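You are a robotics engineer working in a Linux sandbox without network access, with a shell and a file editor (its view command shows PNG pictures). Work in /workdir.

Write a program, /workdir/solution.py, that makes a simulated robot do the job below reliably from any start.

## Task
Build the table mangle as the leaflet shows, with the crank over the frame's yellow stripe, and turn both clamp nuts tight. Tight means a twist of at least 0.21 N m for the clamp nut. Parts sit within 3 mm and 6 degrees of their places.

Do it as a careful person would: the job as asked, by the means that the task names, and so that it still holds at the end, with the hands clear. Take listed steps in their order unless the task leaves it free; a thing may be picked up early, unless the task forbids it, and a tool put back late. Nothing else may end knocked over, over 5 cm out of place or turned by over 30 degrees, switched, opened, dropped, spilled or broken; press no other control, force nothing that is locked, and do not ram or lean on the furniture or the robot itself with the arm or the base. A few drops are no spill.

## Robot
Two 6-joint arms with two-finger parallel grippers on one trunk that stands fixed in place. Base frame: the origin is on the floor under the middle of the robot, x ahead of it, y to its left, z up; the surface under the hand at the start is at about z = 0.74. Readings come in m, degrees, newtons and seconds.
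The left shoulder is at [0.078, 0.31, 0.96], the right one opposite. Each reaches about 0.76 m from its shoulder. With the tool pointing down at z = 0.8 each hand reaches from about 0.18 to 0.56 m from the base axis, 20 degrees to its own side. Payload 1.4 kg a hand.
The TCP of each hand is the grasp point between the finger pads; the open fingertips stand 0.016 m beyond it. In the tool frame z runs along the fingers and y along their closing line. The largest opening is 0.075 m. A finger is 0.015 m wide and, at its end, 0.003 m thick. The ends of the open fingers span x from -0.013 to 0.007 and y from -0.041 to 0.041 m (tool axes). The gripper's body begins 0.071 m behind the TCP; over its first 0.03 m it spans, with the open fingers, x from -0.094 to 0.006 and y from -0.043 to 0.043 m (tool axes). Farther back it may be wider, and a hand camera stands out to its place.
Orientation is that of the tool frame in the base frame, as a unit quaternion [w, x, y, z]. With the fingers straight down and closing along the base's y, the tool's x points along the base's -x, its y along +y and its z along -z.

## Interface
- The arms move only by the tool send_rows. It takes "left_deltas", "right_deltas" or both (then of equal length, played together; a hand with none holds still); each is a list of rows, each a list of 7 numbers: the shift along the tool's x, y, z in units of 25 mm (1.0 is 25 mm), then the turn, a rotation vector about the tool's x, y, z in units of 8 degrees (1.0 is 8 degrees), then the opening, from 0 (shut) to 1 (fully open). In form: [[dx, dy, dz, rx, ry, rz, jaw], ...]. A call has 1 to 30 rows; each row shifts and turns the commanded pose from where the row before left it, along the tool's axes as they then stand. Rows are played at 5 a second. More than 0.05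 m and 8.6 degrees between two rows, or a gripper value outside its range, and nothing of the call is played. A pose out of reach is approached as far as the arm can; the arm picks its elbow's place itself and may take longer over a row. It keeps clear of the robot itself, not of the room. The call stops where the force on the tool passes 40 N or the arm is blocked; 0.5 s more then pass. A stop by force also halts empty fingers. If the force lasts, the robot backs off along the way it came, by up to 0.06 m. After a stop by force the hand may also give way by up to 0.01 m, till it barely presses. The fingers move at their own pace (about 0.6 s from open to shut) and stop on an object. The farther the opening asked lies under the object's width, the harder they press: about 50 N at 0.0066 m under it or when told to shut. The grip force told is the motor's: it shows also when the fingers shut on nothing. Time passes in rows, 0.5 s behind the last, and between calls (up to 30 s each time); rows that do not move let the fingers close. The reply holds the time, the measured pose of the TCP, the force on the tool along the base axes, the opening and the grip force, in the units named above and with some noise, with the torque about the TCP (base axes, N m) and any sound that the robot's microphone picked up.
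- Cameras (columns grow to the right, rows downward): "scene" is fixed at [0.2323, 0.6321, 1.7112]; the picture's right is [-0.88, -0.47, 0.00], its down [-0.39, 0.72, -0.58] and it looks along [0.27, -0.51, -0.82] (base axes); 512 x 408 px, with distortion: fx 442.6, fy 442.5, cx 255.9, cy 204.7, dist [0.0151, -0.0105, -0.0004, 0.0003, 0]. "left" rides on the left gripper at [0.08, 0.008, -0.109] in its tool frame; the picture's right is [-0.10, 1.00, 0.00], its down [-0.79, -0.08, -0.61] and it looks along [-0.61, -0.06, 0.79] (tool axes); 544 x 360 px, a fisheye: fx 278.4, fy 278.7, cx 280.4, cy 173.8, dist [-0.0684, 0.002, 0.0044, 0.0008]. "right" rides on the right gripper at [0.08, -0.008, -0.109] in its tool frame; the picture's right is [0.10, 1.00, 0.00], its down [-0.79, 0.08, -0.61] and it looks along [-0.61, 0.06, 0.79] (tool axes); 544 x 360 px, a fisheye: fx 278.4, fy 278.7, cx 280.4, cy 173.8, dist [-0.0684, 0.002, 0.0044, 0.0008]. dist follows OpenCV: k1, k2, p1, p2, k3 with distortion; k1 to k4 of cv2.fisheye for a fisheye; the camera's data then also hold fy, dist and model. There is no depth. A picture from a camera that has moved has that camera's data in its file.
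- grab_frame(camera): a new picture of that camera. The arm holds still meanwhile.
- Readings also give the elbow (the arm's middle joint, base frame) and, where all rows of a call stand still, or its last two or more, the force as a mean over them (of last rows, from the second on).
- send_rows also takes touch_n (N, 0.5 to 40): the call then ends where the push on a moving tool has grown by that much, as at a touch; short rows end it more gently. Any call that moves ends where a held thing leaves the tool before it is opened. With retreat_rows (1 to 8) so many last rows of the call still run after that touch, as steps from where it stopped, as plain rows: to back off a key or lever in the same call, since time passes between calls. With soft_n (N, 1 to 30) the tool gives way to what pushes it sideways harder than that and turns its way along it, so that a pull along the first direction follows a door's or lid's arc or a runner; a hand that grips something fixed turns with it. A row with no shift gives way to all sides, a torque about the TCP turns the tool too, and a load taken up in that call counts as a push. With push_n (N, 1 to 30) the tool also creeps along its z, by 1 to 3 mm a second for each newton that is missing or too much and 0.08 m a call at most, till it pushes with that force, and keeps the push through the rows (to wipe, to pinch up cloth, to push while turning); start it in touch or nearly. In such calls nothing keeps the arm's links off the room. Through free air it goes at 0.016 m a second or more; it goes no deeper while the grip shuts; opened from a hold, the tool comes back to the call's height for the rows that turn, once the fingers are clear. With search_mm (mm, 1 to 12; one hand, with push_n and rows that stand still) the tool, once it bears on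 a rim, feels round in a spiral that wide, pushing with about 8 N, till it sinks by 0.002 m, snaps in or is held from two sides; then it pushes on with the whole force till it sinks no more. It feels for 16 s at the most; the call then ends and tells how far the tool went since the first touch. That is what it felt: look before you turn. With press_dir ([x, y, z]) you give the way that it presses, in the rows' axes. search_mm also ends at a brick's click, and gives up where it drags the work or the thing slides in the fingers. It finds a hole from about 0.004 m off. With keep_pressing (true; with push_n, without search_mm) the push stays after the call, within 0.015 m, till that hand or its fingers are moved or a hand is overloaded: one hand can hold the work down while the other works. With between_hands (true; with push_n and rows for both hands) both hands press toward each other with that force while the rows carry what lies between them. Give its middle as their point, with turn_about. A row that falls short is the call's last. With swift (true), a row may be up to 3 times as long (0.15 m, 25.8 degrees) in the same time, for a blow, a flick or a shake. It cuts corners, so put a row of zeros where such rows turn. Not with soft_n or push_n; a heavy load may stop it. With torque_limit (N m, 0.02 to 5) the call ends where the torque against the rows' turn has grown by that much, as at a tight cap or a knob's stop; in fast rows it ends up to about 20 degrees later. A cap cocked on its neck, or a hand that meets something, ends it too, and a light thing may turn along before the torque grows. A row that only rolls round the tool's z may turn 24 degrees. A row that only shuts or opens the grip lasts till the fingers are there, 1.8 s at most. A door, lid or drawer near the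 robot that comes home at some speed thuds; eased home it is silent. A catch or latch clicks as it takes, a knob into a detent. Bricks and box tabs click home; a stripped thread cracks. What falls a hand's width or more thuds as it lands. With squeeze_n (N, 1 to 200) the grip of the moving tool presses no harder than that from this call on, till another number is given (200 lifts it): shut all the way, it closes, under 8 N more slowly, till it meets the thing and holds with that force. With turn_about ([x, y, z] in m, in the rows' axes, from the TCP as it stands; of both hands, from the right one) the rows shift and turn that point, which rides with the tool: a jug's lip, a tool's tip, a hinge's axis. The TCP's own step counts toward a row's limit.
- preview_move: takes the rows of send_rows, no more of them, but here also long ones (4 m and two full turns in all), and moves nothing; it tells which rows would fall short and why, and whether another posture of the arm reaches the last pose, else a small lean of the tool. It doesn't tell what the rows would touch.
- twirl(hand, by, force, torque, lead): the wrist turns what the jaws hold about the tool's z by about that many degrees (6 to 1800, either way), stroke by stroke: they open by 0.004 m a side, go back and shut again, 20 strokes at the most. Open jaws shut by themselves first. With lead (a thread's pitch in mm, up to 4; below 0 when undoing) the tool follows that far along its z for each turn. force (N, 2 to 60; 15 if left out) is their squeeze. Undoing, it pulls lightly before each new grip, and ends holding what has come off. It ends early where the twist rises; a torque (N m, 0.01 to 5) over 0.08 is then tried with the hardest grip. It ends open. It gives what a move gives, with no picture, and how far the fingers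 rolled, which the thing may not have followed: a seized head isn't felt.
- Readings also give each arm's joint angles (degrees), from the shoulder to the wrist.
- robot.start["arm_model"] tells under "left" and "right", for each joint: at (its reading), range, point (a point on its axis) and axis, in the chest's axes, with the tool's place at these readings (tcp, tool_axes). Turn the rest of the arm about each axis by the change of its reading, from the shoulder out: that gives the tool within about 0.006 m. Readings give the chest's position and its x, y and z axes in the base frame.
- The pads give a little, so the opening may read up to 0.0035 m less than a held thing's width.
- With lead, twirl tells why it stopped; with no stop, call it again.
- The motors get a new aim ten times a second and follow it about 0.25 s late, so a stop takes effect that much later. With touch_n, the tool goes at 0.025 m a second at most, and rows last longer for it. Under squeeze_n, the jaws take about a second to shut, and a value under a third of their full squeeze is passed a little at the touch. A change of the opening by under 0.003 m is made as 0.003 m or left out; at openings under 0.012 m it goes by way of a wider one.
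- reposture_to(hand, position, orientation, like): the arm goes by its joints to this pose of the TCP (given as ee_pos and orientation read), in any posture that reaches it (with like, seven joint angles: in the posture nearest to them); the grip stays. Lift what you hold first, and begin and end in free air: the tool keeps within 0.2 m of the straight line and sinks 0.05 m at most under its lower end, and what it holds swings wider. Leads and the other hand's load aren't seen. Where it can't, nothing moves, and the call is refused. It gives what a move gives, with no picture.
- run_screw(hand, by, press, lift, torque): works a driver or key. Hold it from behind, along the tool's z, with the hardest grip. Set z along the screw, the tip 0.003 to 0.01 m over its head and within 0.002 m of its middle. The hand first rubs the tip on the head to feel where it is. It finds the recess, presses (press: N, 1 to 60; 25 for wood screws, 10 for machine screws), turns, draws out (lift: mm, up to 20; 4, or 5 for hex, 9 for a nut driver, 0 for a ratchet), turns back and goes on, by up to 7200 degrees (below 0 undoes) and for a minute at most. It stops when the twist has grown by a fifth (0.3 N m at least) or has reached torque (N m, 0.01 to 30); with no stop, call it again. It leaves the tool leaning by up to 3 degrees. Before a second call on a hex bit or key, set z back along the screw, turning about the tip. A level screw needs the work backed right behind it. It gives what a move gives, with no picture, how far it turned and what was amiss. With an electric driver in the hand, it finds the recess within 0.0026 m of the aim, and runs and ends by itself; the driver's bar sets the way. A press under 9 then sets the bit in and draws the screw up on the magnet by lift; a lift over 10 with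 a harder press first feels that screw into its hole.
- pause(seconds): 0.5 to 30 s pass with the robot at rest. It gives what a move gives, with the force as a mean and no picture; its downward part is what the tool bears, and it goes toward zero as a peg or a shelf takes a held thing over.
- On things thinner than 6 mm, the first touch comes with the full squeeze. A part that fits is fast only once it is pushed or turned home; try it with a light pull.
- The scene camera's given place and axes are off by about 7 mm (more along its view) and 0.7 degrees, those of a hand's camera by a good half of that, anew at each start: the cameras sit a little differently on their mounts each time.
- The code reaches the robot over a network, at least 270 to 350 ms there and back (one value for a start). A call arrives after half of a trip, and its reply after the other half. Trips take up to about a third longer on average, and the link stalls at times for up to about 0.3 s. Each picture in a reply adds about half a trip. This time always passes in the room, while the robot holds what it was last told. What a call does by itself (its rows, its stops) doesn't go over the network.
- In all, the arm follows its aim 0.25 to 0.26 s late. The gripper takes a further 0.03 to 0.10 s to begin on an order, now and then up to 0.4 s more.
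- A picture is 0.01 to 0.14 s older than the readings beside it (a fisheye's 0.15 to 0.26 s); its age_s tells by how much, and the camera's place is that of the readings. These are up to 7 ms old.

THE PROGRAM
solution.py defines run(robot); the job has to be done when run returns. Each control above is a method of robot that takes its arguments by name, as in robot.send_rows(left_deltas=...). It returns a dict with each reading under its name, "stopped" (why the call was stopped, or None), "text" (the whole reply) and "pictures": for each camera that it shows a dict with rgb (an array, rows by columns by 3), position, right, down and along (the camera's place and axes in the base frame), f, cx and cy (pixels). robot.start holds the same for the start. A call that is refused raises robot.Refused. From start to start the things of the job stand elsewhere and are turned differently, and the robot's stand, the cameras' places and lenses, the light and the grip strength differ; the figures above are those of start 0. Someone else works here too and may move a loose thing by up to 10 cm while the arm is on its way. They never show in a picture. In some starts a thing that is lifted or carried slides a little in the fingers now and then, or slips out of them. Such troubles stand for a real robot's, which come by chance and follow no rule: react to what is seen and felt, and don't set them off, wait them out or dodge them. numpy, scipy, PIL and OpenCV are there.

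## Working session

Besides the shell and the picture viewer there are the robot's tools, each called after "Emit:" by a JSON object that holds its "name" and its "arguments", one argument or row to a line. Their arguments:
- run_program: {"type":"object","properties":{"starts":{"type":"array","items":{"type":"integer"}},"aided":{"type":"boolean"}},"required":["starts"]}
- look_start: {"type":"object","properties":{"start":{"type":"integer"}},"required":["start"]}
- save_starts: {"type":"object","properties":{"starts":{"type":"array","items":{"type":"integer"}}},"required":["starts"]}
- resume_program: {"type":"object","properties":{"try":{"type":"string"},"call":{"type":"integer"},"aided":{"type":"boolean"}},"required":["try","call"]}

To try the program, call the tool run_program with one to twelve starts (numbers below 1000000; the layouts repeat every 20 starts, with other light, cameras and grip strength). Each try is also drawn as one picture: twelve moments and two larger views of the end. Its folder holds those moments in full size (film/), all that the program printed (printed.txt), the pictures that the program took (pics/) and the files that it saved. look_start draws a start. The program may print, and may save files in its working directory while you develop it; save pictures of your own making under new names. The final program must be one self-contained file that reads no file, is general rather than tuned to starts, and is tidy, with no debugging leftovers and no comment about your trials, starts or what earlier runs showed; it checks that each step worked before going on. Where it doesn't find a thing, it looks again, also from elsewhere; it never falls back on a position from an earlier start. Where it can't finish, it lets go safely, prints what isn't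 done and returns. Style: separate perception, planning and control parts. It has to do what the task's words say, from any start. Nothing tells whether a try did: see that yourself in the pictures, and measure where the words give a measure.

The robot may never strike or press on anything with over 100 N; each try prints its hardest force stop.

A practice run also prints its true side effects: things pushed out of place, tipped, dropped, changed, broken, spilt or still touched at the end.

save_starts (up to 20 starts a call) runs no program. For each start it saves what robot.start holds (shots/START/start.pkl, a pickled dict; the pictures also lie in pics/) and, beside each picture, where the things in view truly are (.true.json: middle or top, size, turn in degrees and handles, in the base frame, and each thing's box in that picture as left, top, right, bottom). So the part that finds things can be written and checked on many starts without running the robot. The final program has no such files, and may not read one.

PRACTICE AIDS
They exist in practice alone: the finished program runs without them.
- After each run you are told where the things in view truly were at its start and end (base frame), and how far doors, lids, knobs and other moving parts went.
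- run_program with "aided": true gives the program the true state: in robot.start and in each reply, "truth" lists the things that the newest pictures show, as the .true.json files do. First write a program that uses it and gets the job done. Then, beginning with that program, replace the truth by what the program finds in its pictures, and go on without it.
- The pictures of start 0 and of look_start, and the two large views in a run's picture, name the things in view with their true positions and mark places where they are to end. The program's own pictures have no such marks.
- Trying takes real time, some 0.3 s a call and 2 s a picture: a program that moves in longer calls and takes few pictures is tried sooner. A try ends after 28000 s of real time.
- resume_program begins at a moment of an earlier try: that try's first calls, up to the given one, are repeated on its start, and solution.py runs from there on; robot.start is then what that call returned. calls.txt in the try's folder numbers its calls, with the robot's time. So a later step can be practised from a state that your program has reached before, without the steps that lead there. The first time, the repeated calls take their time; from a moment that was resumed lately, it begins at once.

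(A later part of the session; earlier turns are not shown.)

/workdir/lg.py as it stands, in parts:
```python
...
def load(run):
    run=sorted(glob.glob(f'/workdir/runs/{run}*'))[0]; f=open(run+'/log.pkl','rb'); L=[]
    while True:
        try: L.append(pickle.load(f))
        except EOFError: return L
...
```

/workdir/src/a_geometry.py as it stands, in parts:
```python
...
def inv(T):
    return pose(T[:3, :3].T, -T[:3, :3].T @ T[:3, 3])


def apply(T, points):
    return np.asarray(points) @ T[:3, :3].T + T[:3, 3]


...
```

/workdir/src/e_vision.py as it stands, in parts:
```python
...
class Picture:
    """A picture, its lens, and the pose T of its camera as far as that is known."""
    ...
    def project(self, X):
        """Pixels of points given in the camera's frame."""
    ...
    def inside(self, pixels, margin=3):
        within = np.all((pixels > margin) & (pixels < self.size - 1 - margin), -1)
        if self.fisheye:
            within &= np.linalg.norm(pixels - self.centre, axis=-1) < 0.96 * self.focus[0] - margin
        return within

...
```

Emit:
{"name": "run_program", "arguments": {
  "starts": [3018,3017,3013,3001,3003,3005,3008,3009,3012,3015]
}}

```text
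start 3018: the program ran to its end; ended at 1938 s after 657 calls; force stops 0; side effects: none; picture: runs/054_start3018/film.png
truly, at the start (base frame, m): mangle frame middle [0.63, -0.041, 0.836], turned -72.0 degrees; crank roller middle [0.621, 0.178, 0.759], turned 0.0 degrees; pressure roller middle [0.588, 0.267, 0.766], turned 0.0 degrees; drip pan middle [0.56, 0.437, 0.75], turned -3.0 degrees; mangle top bar middle [0.604, -0.301, 0.767], turned -169.0 degrees; bearing block middle [0.44, 0.02, 0.753], turned 74.0 degrees; feed board middle [0.544, -0.469, 0.758], turned 10.0 degrees; rubber spring middle [0.478, -0.144, 0.748], turned -130.0 degrees; bearing block middle [0.482, -0.066, 0.753], turned 177.0 degrees; feed board middle [0.531, -0.395, 0.758], turned 10.0 degrees; rubber spring middle [0.562, -0.222, 0.748], turned -94.0 degrees; clamp nut middle [0.432, 0.132, 0.747], turned 27.0 degrees; clamp nut middle [0.411, -0.209, 0.747], turned 81.0 degrees; ribbed board middle [0.529, -0.385, 0.747], turned -80.0 degrees; roller rest middle [0.588, 0.232, 0.754], turned -90.0 degrees
truly, at the end (base frame, m): mangle frame middle [0.477, -0.006, 0.836], turned -91.0 degrees; crank roller middle [0.462, -0.038, 0.806], turned -91.0 degrees; pressure roller middle [0.477, -0.005, 0.86], turned -91.0 degrees; drip pan middle [0.476, -0.005, 0.762], turned -90.0 degrees; mangle top bar middle [0.476, -0.006, 0.922], turned -91.0 degrees; bearing block middle [0.476, -0.116, 0.885], turned 89.0 degrees; feed board middle [0.532, -0.006, 0.826], turned 89.0 degrees; bearing block middle [0.478, 0.105, 0.885], turned -91.0 degrees; feed board middle [0.42, -0.005, 0.826], turned 89.0 degrees; rubber spring middle [0.475, -0.116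, 0.898], turned -96.0 degrees; clamp nut middle [0.456, 0.105, 0.923], turned 19.0 degrees; clamp nut middle [0.497, -0.116, 0.923], turned -3.0 degrees; ribbed board middle [0.529, -0.385, 0.747], turned -80.0 degrees
Trying again, since the fingers didn't get round a crank roller.
The mangle is built, and the clamp nuts are tight at 0.30 and 0.36 N m.

start 3017: the program ran to its end; ended at 1868 s after 645 calls; force stops 0; side effects: none; picture: runs/054_start3017/film.png
truly, at the start (base frame, m): mangle frame middle [0.627, -0.067, 0.836], turned -92.0 degrees; crank roller middle [0.583, 0.209, 0.759], turned 8.0 degrees; pressure roller middle [0.539, 0.292, 0.766], turned 8.0 degrees; drip pan middle [0.562, 0.468, 0.75], turned 57.0 degrees; mangle top bar middle [0.591, -0.302, 0.768], turned 157.0 degrees; bearing block middle [0.466, -0.162, 0.753], turned 150.0 degrees; feed board middle [0.55, -0.475, 0.758], turned -23.0 degrees; rubber spring middle [0.412, -0.295, 0.748], turned 113.0 degrees; bearing block middle [0.509, 0.108, 0.753], turned 70.0 degrees; feed board middle [0.579, -0.406, 0.758], turned -23.0 degrees; rubber spring middle [0.446, 0.071, 0.748], turned 151.0 degrees; clamp nut middle [0.453, -0.093, 0.747], turned -39.0 degrees; clamp nut middle [0.444, -0.022, 0.747], turned 62.0 degrees; ribbed board middle [0.583, -0.397, 0.747], turned -113.0 degrees; roller rest middle [0.544, 0.258, 0.754], turned -82.0 degrees
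truly, at the end (base frame, m): mangle frame middle [0.433, -0.006, 0.836], turned -91.0 degrees; crank roller middle [0.413, -0.038, 0.815], turned -91.0 degrees; pressure roller middle [0.433, -0.005, 0.86], turned -91.0 degrees; drip pan middle [0.432, -0.005, 0.762], turned -92.0 degrees; mangle top bar middle [0.432, -0.005, 0.922], turned -91.0 degrees; bearing block middle [0.43, -0.117, 0.886], turned 89.0 degrees; feed board middle [0.489, -0.006, 0.826], turned 89.0 degrees; rubber spring middle [0.429, -0.117, 0.899], turned 111.0 degrees; bearing block middle [0.435, 0.104, 0.886], turned 89.0 degrees; feed board middle [0.376, -0.004, 0.826], turned 89.0 degrees; rubber spring middle [0.435, 0.105, 0.899], turned 180.0 degrees; clamp nut middle [0.452, -0.116, 0.923], turned -60.0 degrees; clamp nut middle [0.413, 0.105, 0.923], turned 71.0 degrees; ribbed board middle [0.583, -0.397, 0.747], turned -113.0 degrees; roller rest middle [0.544, 0.258, 0.754], turned -82.0 degrees
Trying again, since the fingers didn't close on a rubber spring.
The mangle is built, and the clamp nuts are tight at 0.40 and 0.31 N m.

start 3013: the program ran to its end; ended at 1790 s after 623 calls; force stops 0; side effects: none; picture: runs/054_start3013/film.png
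truly, at the start (base frame, m): mangle frame middle [0.558, 0.07, 0.836], turned -89.0 degrees; crank roller middle [0.48, 0.282, 0.759], turned 2.0 degrees; pressure roller middle [0.444, 0.369, 0.766], turned 2.0 degrees; drip pan middle [0.49, 0.579, 0.75], turned 167.0 degrees; mangle top bar middle [0.615, -0.232, 0.768], turned 4.0 degrees; bearing block middle [0.344, -0.022, 0.753], turned -163.0 degrees; feed board middle [0.544, -0.387, 0.758], turned -1.0 degrees; rubber spring middle [0.445, -0.125, 0.748], turned -148.0 degrees; bearing block middle [0.52, 0.446, 0.753], turned 150.0 degrees; feed board middle [0.546, -0.312, 0.758], turned -1.0 degrees; rubber spring middle [0.519, -0.124, 0.748], turned -144.0 degrees; clamp nut middle [0.43, 0.184, 0.747], turned 54.0 degrees; clamp nut middle [0.439, 0.007, 0.747], turned 109.0 degrees; roller rest middle [0.446, 0.334, 0.754], turned -88.0 degrees; ribbed board middle [0.547, -0.302, 0.747], turned -91.0 degrees
truly, at the end (base frame, m): mangle frame middle [0.438, 0.033, 0.836], turned -89.0 degrees; crank roller middle [0.421, 0.0, 0.81], turned -89.0 degrees; pressure roller middle [0.438, 0.033, 0.86], turned -89.0 degrees; drip pan middle [0.438, 0.033, 0.762], turned 91.0 degrees; mangle top bar middle [0.438, 0.032, 0.922], turned 91.0 degrees; bearing block middle [0.44, -0.078, 0.885], turned 91.0 degrees; feed board middle [0.494, 0.034, 0.826], turned 91.0 degrees; rubber spring middle [0.439, -0.077, 0.898], turned -162.0 degrees; bearing block middle [0.437, 0.143, 0.885], turned 91.0 degrees; feed board middle [0.381, 0.032, 0.826], turned 91.0 degrees; clamp nut middle [0.414, 0.142, 0.923], turned 31.0 degrees; clamp nut middle [0.461, -0.077, 0.923], turned 80.0 degrees; roller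 rest middle [0.446, 0.334, 0.754], turned -88.0 degrees; ribbed board middle [0.547, -0.302, 0.747], turned -91.0 degrees
Trying again, since the right arm was stopped: stopped in row 16 (right hand): the held thing left the tool; the commanded pose is now the measured one.
The mangle is built, and the clamp nuts are tight at 0.33 and 0.46 N m.

start 3001: the program ran to its end; ended at 1858 s after 623 calls; force stops 0; side effects: none; picture: runs/054_start3001/film.png
truly, at the start (base frame, m): mangle frame middle [0.637, 0.041, 0.836], turned -75.0 degrees; crank roller middle [0.568, 0.268, 0.759], turned 3.0 degrees; pressure roller middle [0.531, 0.355, 0.766], turned 3.0 degrees; drip pan middle [0.643, 0.475, 0.75], turned 170.0 degrees; mangle top bar middle [0.483, -0.225, 0.768], turned 24.0 degrees; bearing block middle [0.484, 0.035, 0.753], turned 69.0 degrees; feed board middle [0.547, -0.372, 0.758], turned 24.0 degrees; rubber spring middle [0.491, 0.114, 0.748], turned 0.0 degrees; bearing block middle [0.42, -0.079, 0.753], turned 124.0 degrees; feed board middle [0.517, -0.303, 0.758], turned 24.0 degrees; rubber spring middle [0.384, -0.011, 0.748], turned -128.0 degrees; clamp nut middle [0.441, 0.094, 0.747], turned -164.0 degrees; clamp nut middle [0.432, 0.148, 0.747], turned -84.0 degrees; ribbed board middle [0.513, -0.294, 0.747], turned -66.0 degrees; roller rest middle [0.533, 0.32, 0.754], turned -87.0 degrees
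truly, at the end (base frame, m): mangle frame middle [0.438, 0.028, 0.836], turned -90.0 degrees; crank roller middle [0.421, -0.003, 0.81], turned -90.0 degrees; pressure roller middle [0.439, 0.029, 0.86], turned -90.0 degrees; drip pan middle [0.439, 0.028, 0.762], turned -90.0 degrees; mangle top bar middle [0.438, 0.028, 0.922], turned 90.0 degrees; bearing block middle [0.439, 0.139, 0.885], turned 90.0 degrees; feed board middle [0.495, 0.029, 0.826], turned 90.0 degrees; rubber spring middle [0.439, -0.082, 0.899], turned -30.0 degrees; bearing block middle [0.438, -0.082, 0.885], turned 90.0 degrees; feed board middle [0.382, 0.028, 0.826], turned 90.0 degrees; rubber spring middle [0.439, 0.139, 0.899], turned -82.0 degrees; clamp nut middle [0.46, -0.082, 0.923], turned 119.0 degrees; clamp nut middle [0.417, 0.139, 0.923], turned -109.0 degrees; ribbed board middle [0.513, -0.294, 0.747], turned -66.0 degrees; roller rest middle [0.533, 0.319, 0.754], turned -87.0 degrees
Trying again, since the fingers didn't close on a clamp nut.
The mangle is built, and the clamp nuts are tight at 0.30 and 0.35 N m.

start 3003: the program ran to its end; ended at 1836 s after 629 calls; force stops 0; side effects: none; picture: runs/054_start3003/film.png
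truly, at the start (base frame, m): mangle frame middle [0.59, 0.053, 0.836], turned -95.0 degrees; crank roller middle [0.557, 0.258, 0.759], turned 2.0 degrees; pressure roller middle [0.661, 0.553, 0.76], turned 158.0 degrees; drip pan middle [0.621, 0.432, 0.75], turned -176.0 degrees; mangle top bar middle [0.561, -0.22, 0.767], turned 19.0 degrees; bearing block middle [0.398, 0.164, 0.753], turned 170.0 degrees; feed board middle [0.519, -0.397, 0.758], turned 13.0 degrees; rubber spring middle [0.672, -0.119, 0.748], turned 46.0 degrees; bearing block middle [0.381, 0.0, 0.753], turned -79.0 degrees; feed board middle [0.501, -0.324, 0.758], turned 13.0 degrees; rubber spring middle [0.449, -0.021, 0.748], turned -18.0 degrees; clamp nut middle [0.455, -0.102, 0.747], turned -3.0 degrees; clamp nut middle [0.454, 0.172, 0.747], turned 29.0 degrees; ribbed board middle [0.499, -0.314, 0.747], turned -77.0 degrees; roller rest middle [0.523, 0.311, 0.754], turned -88.0 degrees
truly, at the end (base frame, m): mangle frame middle [0.438, 0.018, 0.836], turned -89.0 degrees; crank roller middle [0.422, -0.013, 0.81], turned -89.0 degrees; pressure roller middle [0.438, 0.019, 0.86], turned 91.0 degrees; drip pan middle [0.438, 0.019, 0.762], turned 91.0 degrees; mangle top bar middle [0.438, 0.019, 0.922], turned 91.0 degrees; bearing block middle [0.435, 0.129, 0.885], turned -89.0 degrees; feed board middle [0.495, 0.019, 0.826], turned 91.0 degrees; rubber spring middle [0.44, -0.092, 0.898], turned 45.0 degrees; bearing block middle [0.44, -0.092, 0.885], turned -89.0 degrees; feed board middle [0.381, 0.018, 0.826], turned 91.0 degrees; clamp nut middle [0.462, -0.091, 0.923], turned -11.0 degrees; clamp nut middle [0.414, 0.128, 0.923], turned 8.0 degrees; ribbed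 board middle [0.499, -0.314, 0.747], turned -77.0 degrees; roller rest middle [0.523, 0.311, 0.754], turned -88.0 degrees
Trying again, since a drip pan isn't where it was.
Trying again, since a drip pan has moved.
The mangle is built, and the clamp nuts are tight at 0.32 and 0.33 N m.

start 3005: the program ran to its end; ended at 1997 s after 659 calls; force stops 0; side effects: none; picture: runs/054_start3005/film.png
truly, at the start (base frame, m): mangle frame middle [0.516, -0.036, 0.836], turned -87.0 degrees; crank roller middle [0.475, 0.178, 0.759], turned 3.0 degrees; pressure roller middle [0.437, 0.264, 0.766], turned 3.0 degrees; drip pan middle [0.491, 0.427, 0.75], turned 41.0 degrees; mangle top bar middle [0.485, -0.244, 0.767], turned 176.0 degrees; bearing block middle [0.309, 0.082, 0.753], turned 46.0 degrees; feed board middle [0.567, -0.445, 0.758], turned -2.0 degrees; rubber spring middle [0.288, 0.183, 0.748], turned 129.0 degrees; bearing block middle [0.369, -0.04, 0.753], turned -92.0 degrees; feed board middle [0.569, -0.37, 0.758], turned -2.0 degrees; rubber spring middle [0.382, -0.111, 0.748], turned 63.0 degrees; clamp nut middle [0.32, -0.192, 0.747], turned -20.0 degrees; clamp nut middle [0.314, -0.124, 0.747], turned -176.0 degrees; roller rest middle [0.439, 0.229, 0.754], turned -87.0 degrees; ribbed board middle [0.57, -0.36, 0.747], turned -92.0 degrees
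truly, at the end (base frame, m): mangle frame middle [0.432, -0.006, 0.836], turned -91.0 degrees; crank roller middle [0.415, -0.037, 0.81], turned -91.0 degrees; pressure roller middle [0.433, -0.005, 0.86], turned -91.0 degrees; drip pan middle [0.432, -0.005, 0.762], turned -91.0 degrees; mangle top bar middle [0.432, -0.006, 0.922], turned -91.0 degrees; feed board middle [0.489, -0.007, 0.826], turned 89.0 degrees; bearing block middle [0.43, -0.117, 0.885], turned -91.0 degrees; feed board middle [0.376, -0.005, 0.826], turned 89.0 degrees; rubber spring middle [0.431, -0.116, 0.898], turned 34.0 degrees; clamp nut middle [0.452, -0.117, 0.923], turned -51.0 degrees; clamp nut middle [0.413, 0.104, 0.923], turned -166.0 degrees; roller rest middle [0.439, 0.229, 0.754], turned -87.0 degrees; ribbed board middle [0.57, -0.36, 0.747], turned -92.0 degrees
Trying again, since the left arm with a drip pan was stopped: stopped in row 4 (left hand): the held thing left the tool; the commanded pose is now the measured one.
Trying again, since a bearing block isn't where it was.
Trying again, since the right arm with a top bar was stopped: stopped in row 7 (right hand): the held thing left the tool; the commanded pose is now the measured one.
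The mangle is built, and the clamp nuts are tight at 0.56 and 0.51 N m.

start 3008: the program ran to its end; ended at 1964 s after 636 calls; force stops 0; side effects: none; picture: runs/054_start3008/film.png
truly, at the start (base frame, m): mangle frame middle [0.483, 0.002, 0.836], turned 115.0 degrees; crank roller middle [0.458, 0.224, 0.759], turned 1.0 degrees; pressure roller middle [0.424, 0.312, 0.766], turned 1.0 degrees; drip pan middle [0.535, 0.436, 0.75], turned 170.0 degrees; mangle top bar middle [0.488, -0.232, 0.768], turned 169.0 degrees; bearing block middle [0.244, 0.152, 0.753], turned 108.0 degrees; feed board middle [0.384, -0.394, 0.758], turned -16.0 degrees; rubber spring middle [0.251, -0.195, 0.748], turned -61.0 degrees; bearing block middle [0.293, 0.083, 0.753], turned -65.0 degrees; feed board middle [0.405, -0.322, 0.758], turned -16.0 degrees; rubber spring middle [0.324, -0.031, 0.748], turned 103.0 degrees; clamp nut middle [0.23, -0.305, 0.747], turned -11.0 degrees; clamp nut middle [0.318, -0.081, 0.747], turned 156.0 degrees; ribbed board middle [0.408, -0.312, 0.747], turned -106.0 degrees; roller rest middle [0.425, 0.277, 0.754], turned -89.0 degrees
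truly, at the end (base frame, m): mangle frame middle [0.421, -0.006, 0.836], turned 92.0 degrees; crank roller middle [0.437, 0.028, 0.81], turned 92.0 degrees; pressure roller middle [0.421, -0.005, 0.86], turned -88.0 degrees; drip pan middle [0.42, -0.006, 0.762], turned 92.0 degrees; mangle top bar middle [0.421, -0.005, 0.922], turned -88.0 degrees; bearing block middle [0.425, -0.116, 0.885], turned -88.0 degrees; feed board middle [0.477, -0.003, 0.826], turned 92.0 degrees; rubber spring middle [0.425, -0.116, 0.898], turned -118.0 degrees; bearing block middle [0.417, 0.104, 0.885], turned 92.0 degrees; feed board middle [0.364, -0.008, 0.826], turned 92.0 degrees; rubber spring middle [0.417, 0.104, 0.898], turned 113.0 degrees; clamp nut middle [0.447, -0.115, 0.923], turned 22.0 degrees; clamp nut middle [0.395, 0.103, 0.923], turned -105.0 degrees; ribbed board middle [0.408, -0.312, 0.747], turned -106.0 degrees; roller rest middle [0.425, 0.277, 0.754], turned -89.0 degrees
Trying again, since not found: bearing block.
The mangle is built, and the clamp nuts are tight at 0.30 and 0.44 N m.

start 3009: the program ran to its end; ended at 1629 s after 526 calls; force stops 0; side effects: none; picture: runs/054_start3009/film.png
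truly, at the start (base frame, m): mangle frame middle [0.532, -0.087, 0.836], turned -80.0 degrees; crank roller middle [0.514, 0.122, 0.759], turned 0.0 degrees; pressure roller middle [0.48, 0.21, 0.766], turned 0.0 degrees; drip pan middle [0.537, 0.384, 0.75], turned -114.0 degrees; mangle top bar middle [0.511, -0.362, 0.768], turned -171.0 degrees; bearing block middle [0.353, -0.123, 0.753], turned 81.0 degrees; feed board middle [0.445, -0.53, 0.758], turned 4.0 degrees; rubber spring middle [0.32, -0.059, 0.748], turned -98.0 degrees; bearing block middle [0.314, -0.269, 0.753], turned -174.0 degrees; feed board middle [0.439, -0.455, 0.758], turned 4.0 degrees; rubber spring middle [0.486, -0.283, 0.748], turned 26.0 degrees; clamp nut middle [0.326, 0.039, 0.747], turned 102.0 degrees; clamp nut middle [0.317, -0.215, 0.747], turned 48.0 degrees; ribbed board middle [0.438, -0.445, 0.747], turned -86.0 degrees; roller rest middle [0.481, 0.175, 0.754], turned -90.0 degrees
truly, at the end (base frame, m): mangle frame middle [0.436, -0.05, 0.836], turned -91.0 degrees; crank roller middle [0.417, -0.082, 0.82], turned -91.0 degrees; pressure roller middle [0.436, -0.049, 0.86], turned -91.0 degrees; drip pan middle [0.436, -0.049, 0.762], turned 89.0 degrees; mangle top bar middle [0.437, -0.05, 0.922], turned -91.0 degrees; bearing block middle [0.438, 0.061, 0.885], turned 89.0 degrees; feed board middle [0.493, -0.05, 0.826], turned 89.0 degrees; bearing block middle [0.434, -0.16, 0.885], turned -91.0 degrees; feed board middle [0.38, -0.048, 0.826], turned 89.0 degrees; rubber spring middle [0.434, -0.16, 0.898], turned 25.0 degrees; clamp nut middle [0.416, 0.061, 0.923], turned 86.0 degrees; clamp nut middle [0.456, -0.16, 0.923], turned 89.0 degrees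; ribbed board middle [0.438, -0.445, 0.747], turned -86.0 degrees; roller rest middle [0.48, 0.176, 0.754], turned -89.0 degrees
The mangle is built, and the clamp nuts are tight at 0.45 and 0.39 N m.

start 3012: the program ran to its end; ended at 1677 s after 571 calls; force stops 0; side effects: none; picture: runs/054_start3012/film.png
truly, at the start (base frame, m): mangle frame middle [0.501, -0.086, 0.836], turned -94.0 degrees; crank roller middle [0.469, 0.122, 0.759], turned 0.0 degrees; pressure roller middle [0.436, 0.211, 0.766], turned 0.0 degrees; drip pan middle [0.394, 0.391, 0.75], turned 69.0 degrees; mangle top bar middle [0.523, -0.39, 0.768], turned -15.0 degrees; bearing block middle [0.277, -0.126, 0.753], turned 63.0 degrees; feed board middle [0.481, -0.544, 0.758], turned -15.0 degrees; rubber spring middle [0.37, -0.259, 0.748], turned -156.0 degrees; bearing block middle [0.375, -0.14, 0.753], turned -24.0 degrees; feed board middle [0.5, -0.472, 0.758], turned -15.0 degrees; rubber spring middle [0.334, -0.008, 0.748], turned -96.0 degrees; clamp nut middle [0.575, -0.288, 0.747], turned -72.0 degrees; clamp nut middle [0.371, -0.062, 0.747], turned -168.0 degrees; roller rest middle [0.436, 0.176, 0.754], turned -90.0 degrees; ribbed board middle [0.503, -0.462, 0.747], turned -105.0 degrees
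truly, at the end (base frame, m): mangle frame middle [0.437, -0.053, 0.836], turned -92.0 degrees; crank roller middle [0.419, -0.084, 0.81], turned -92.0 degrees; pressure roller middle [0.438, -0.052, 0.86], turned -92.0 degrees; drip pan middle [0.437, -0.054, 0.762], turned -92.0 degrees; mangle top bar middle [0.437, -0.052, 0.922], turned 88.0 degrees; bearing block middle [0.441, 0.057, 0.885], turned -92.0 degrees; feed board middle [0.494, -0.054, 0.826], turned 88.0 degrees; rubber spring middle [0.434, -0.163, 0.898], turned 140.0 degrees; bearing block middle [0.434, -0.163, 0.885], turned -92.0 degrees; feed board middle [0.381, -0.051, 0.826], turned 88.0 degrees; clamp nut middle [0.456, -0.164, 0.923], turned -68.0 degrees; clamp nut middle [0.419, 0.058, 0.923], turned -152.0 degrees; ribbed board middle [0.503, -0.462, 0.747], turned -105.0 degrees; roller rest middle [0.436, 0.177, 0.754], turned -90.0 degrees
Trying again, since the right arm was stopped: stopped in row 17 (right hand): the held thing left the tool; the commanded pose is now the measured one.
The mangle is built, and the clamp nuts are tight at 0.33 and 0.38 N m.

start 3015: the program ran to its end; ended at 2050 s after 693 calls; force stops 0; side effects: none; picture: runs/054_start3015/film.png
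truly, at the start (base frame, m): mangle frame middle [0.51, 0.115, 0.836], turned -175.0 degrees; crank roller middle [0.482, 0.358, 0.759], turned 2.0 degrees; pressure roller middle [0.447, 0.446, 0.766], turned 2.0 degrees; drip pan middle [0.473, 0.574, 0.75], turned 22.0 degrees; mangle top bar middle [0.591, -0.146, 0.768], turned 161.0 degrees; bearing block middle [0.309, 0.21, 0.753], turned 139.0 degrees; feed board middle [0.479, -0.262, 0.758], turned -22.0 degrees; rubber spring middle [0.28, 0.096, 0.748], turned -1.0 degrees; bearing block middle [0.35, -0.067, 0.753], turned 27.0 degrees; feed board middle [0.507, -0.193, 0.758], turned -22.0 degrees; rubber spring middle [0.574, 0.257, 0.748], turned 52.0 degrees; clamp nut middle [0.333, 0.102, 0.747], turned -170.0 degrees; clamp nut middle [0.318, 0.008, 0.747], turned -138.0 degrees; roller rest middle [0.448, 0.411, 0.754], turned -88.0 degrees; ribbed board middle [0.511, -0.184, 0.747], turned -112.0 degrees
truly, at the end (base frame, m): mangle frame middle [0.429, 0.109, 0.836], turned 99.0 degrees; crank roller middle [0.443, 0.143, 0.815], turned 99.0 degrees; pressure roller middle [0.429, 0.108, 0.86], turned -81.0 degrees; drip pan middle [0.428, 0.109, 0.762], turned -81.0 degrees; mangle top bar middle [0.428, 0.108, 0.922], turned -81.0 degrees; feed board middle [0.484, 0.117, 0.826], turned 98.0 degrees; rubber spring middle [0.445, -0.001, 0.898], turned -64.0 degrees; bearing block middle [0.446, -0.001, 0.885], turned -81.0 degrees; feed board middle [0.373, 0.1, 0.826], turned 99.0 degrees; clamp nut middle [0.467, 0.003, 0.923], turned 161.0 degrees; clamp nut middle [0.39, 0.214, 0.923], turned -147.0 degrees; roller rest middle [0.448, 0.41, 0.754], turned -89.0 degrees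; ribbed board middle [0.511, -0.184, 0.747], turned -112.0 degrees
Trying again, since the left arm with a bearing block was stopped: stopped in row 6 (left hand): the held thing left the tool; the commanded pose is now the measured one.
Trying again, since the right arm was stopped: stopped in row 19 (right hand): the held thing left the tool; the commanded pose is now the measured one.
The mangle is built, and the clamp nuts are tight at 0.43 and 0.41 N m.
```

```bash
cd /workdir && cmp solution.py bak/solution_clean_3.py && echo same && ls runs | tail -11 && for r in 3018 3013 3003 3005 3009 3012 3015; do ls runs/054_start$r/pics/*.png | tail -4 | xargs -n1 basename | tr '\n' ' '; echo; done; ls runs/054_start3005/film
```

```text
same
053_start78
054_start3001
054_start3003
054_start3005
054_start3008
054_start3009
054_start3012
054_start3013
054_start3015
054_start3017
054_start3018
650_left.png 677_left.png 704_left.png 714_left.png 
626_right.png 653_right.png 672_right.png 681_right.png 
614_right.png 641_right.png 668_right.png 687_right.png 
634_right.png 662_right.png 689_right.png 718_right.png 
495_left.png 523_left.png 551_left.png 580_left.png 
583_right.png 610_right.png 619_right.png 628_right.png 
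692_right.png 719_right.png 743_right.png 752_right.png 
00_0s.png
01_43s.png
02_136s.png
03_208s.png
04_298s.png
05_472s.png
06_661s.png
07_1024s.png
08_1204s.png
09_1413s.png
10_1750s.png
11_1997s.png
```

```bash
cd /workdir && python - <<'E'
import glob,cv2,numpy as np
ims=[]
for r in (3018,3013,3003,3005,3009,3012,3015):
    fs=sorted(glob.glob(f'runs/054_start{r}/pics/*_left.png'))
    for f in (fs[-1],):
        im=cv2.imread(f); im=(255*(im/255)**.75).astype('u1'); cv2.putText(im,f'{r} '+f.split('/')[-1][:-4],(4,16),0,.55,(0,255,255),1); ims.append(im)
while len(ims)%3: ims.append(ims[0]*0)
cv2.imwrite('v/a.png',np.vstack([np.hstack(ims[i:i+3]) for i in range(0,len(ims),3)]))
E
```

```text
(no output)
```

View /workdir/v/a.png

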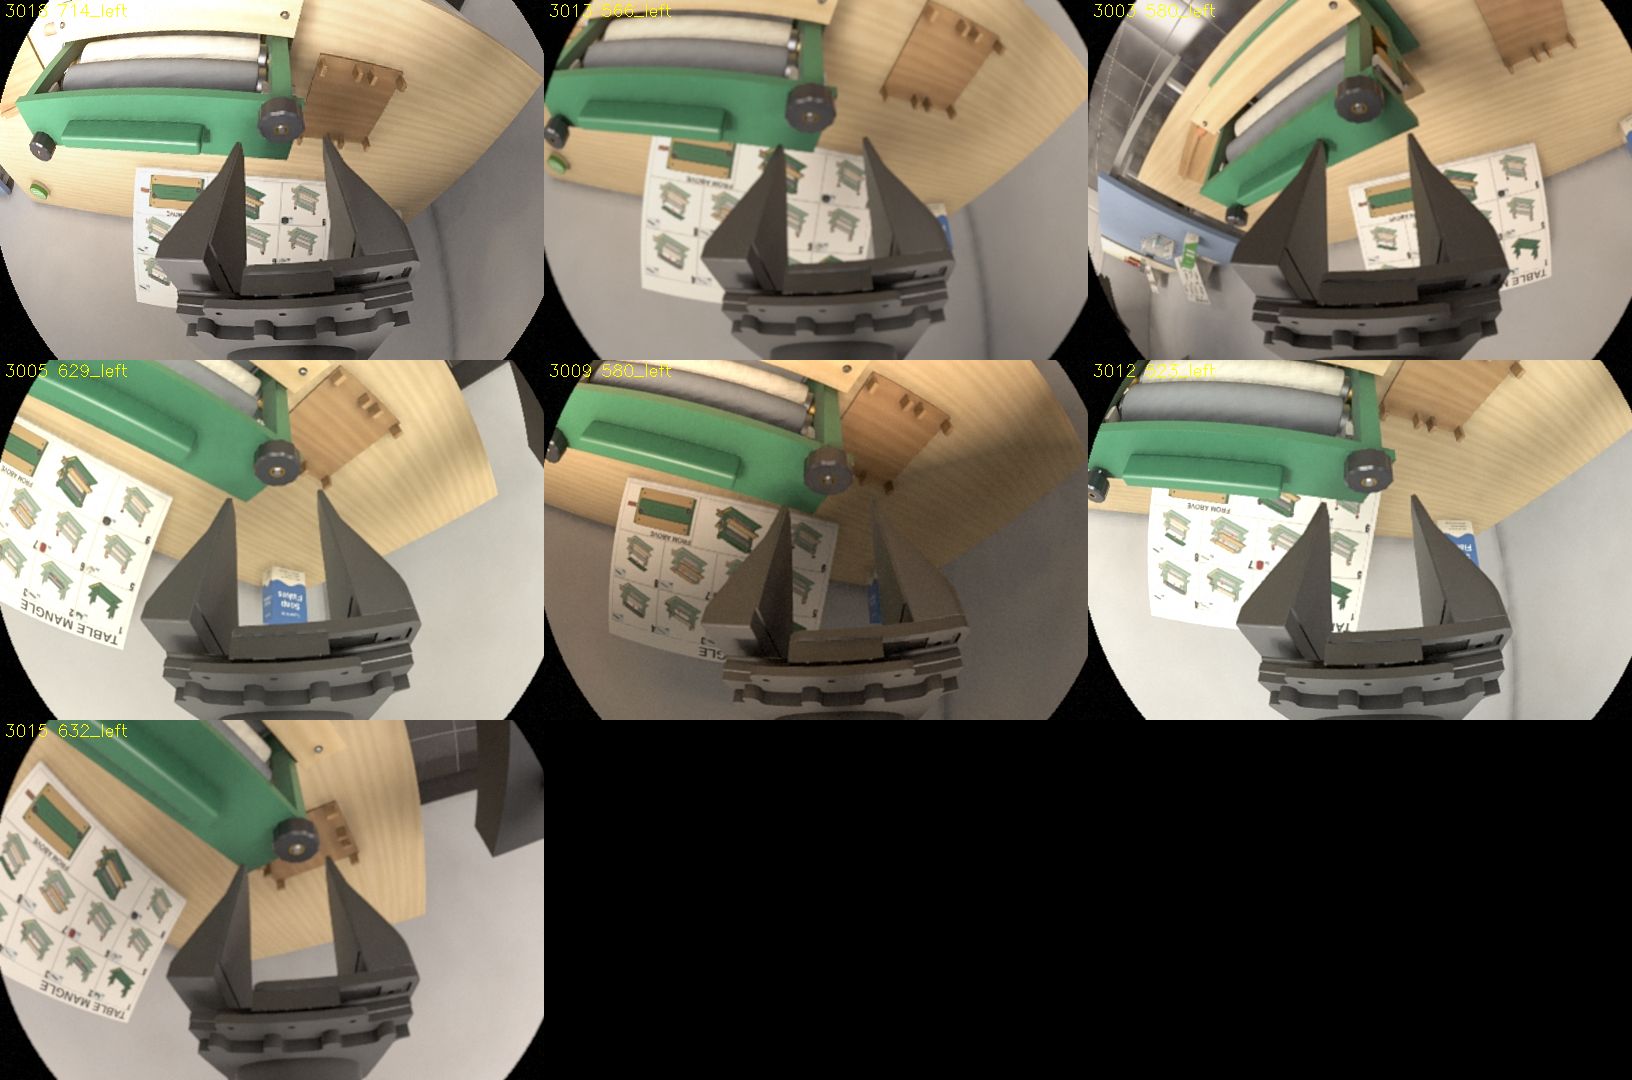

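```bash
cd /workdir && cat > chk.py <<'E'
import sys,json
from lib import *
ims=[]
for r,x,y in eval(sys.argv[2]):
    for f in sorted(glob.glob(f'runs/{sys.argv[1]}_start{r}/pics/*_[lr]*.png'))[::-1]:
        d=json.load(open(f[:-4]+'.json')); d['rgb']=np.array(Image.open(f).convert('RGB')); d.setdefault('f',d.get('fx'))
        p=Picture(d); X=apply(inv(p.T),np.array([x,y,.899])); px=p.project(X)
        if not p.inside(px,15) or np.linalg.norm(X)>.3: continue
        u,v=px.astype(int); w=d['rgb'][max(v-35,0):v+35,max(u-35,0):u+35].astype(int)
        if ((w[...,0]>1.9*w[...,1])&(w[...,0]>1.9*w[...,2])&(w[...,0]>60)).sum()>150:
            im=(255*(d['rgb']/255)**.75).astype('u1')[...,::-1].copy(); cv2.circle(im,(int(u),int(v)),45,(255,0,255),1)
            cv2.putText(im,f'{r} '+f.split('/')[-1][:-4],(4,16),0,.55,(0,255,255),1); ims.append(im); break
    else: print('none',r)
while len(ims)%3: ims.append(ims[0]*0)
cv2.imwrite('v/a.png',np.vstack([np.hstack(ims[i:i+3]) for i in range(0,len(ims),3)]))
E
python chk.py 054 "[(3018,.478,.105),(3013,.437,.143),(3003,.435,.129),(3005,.434,.104),(3009,.438,.061),(3012,.441,.057),(3015,.412,.218)]"
```

```text
(no output)
```

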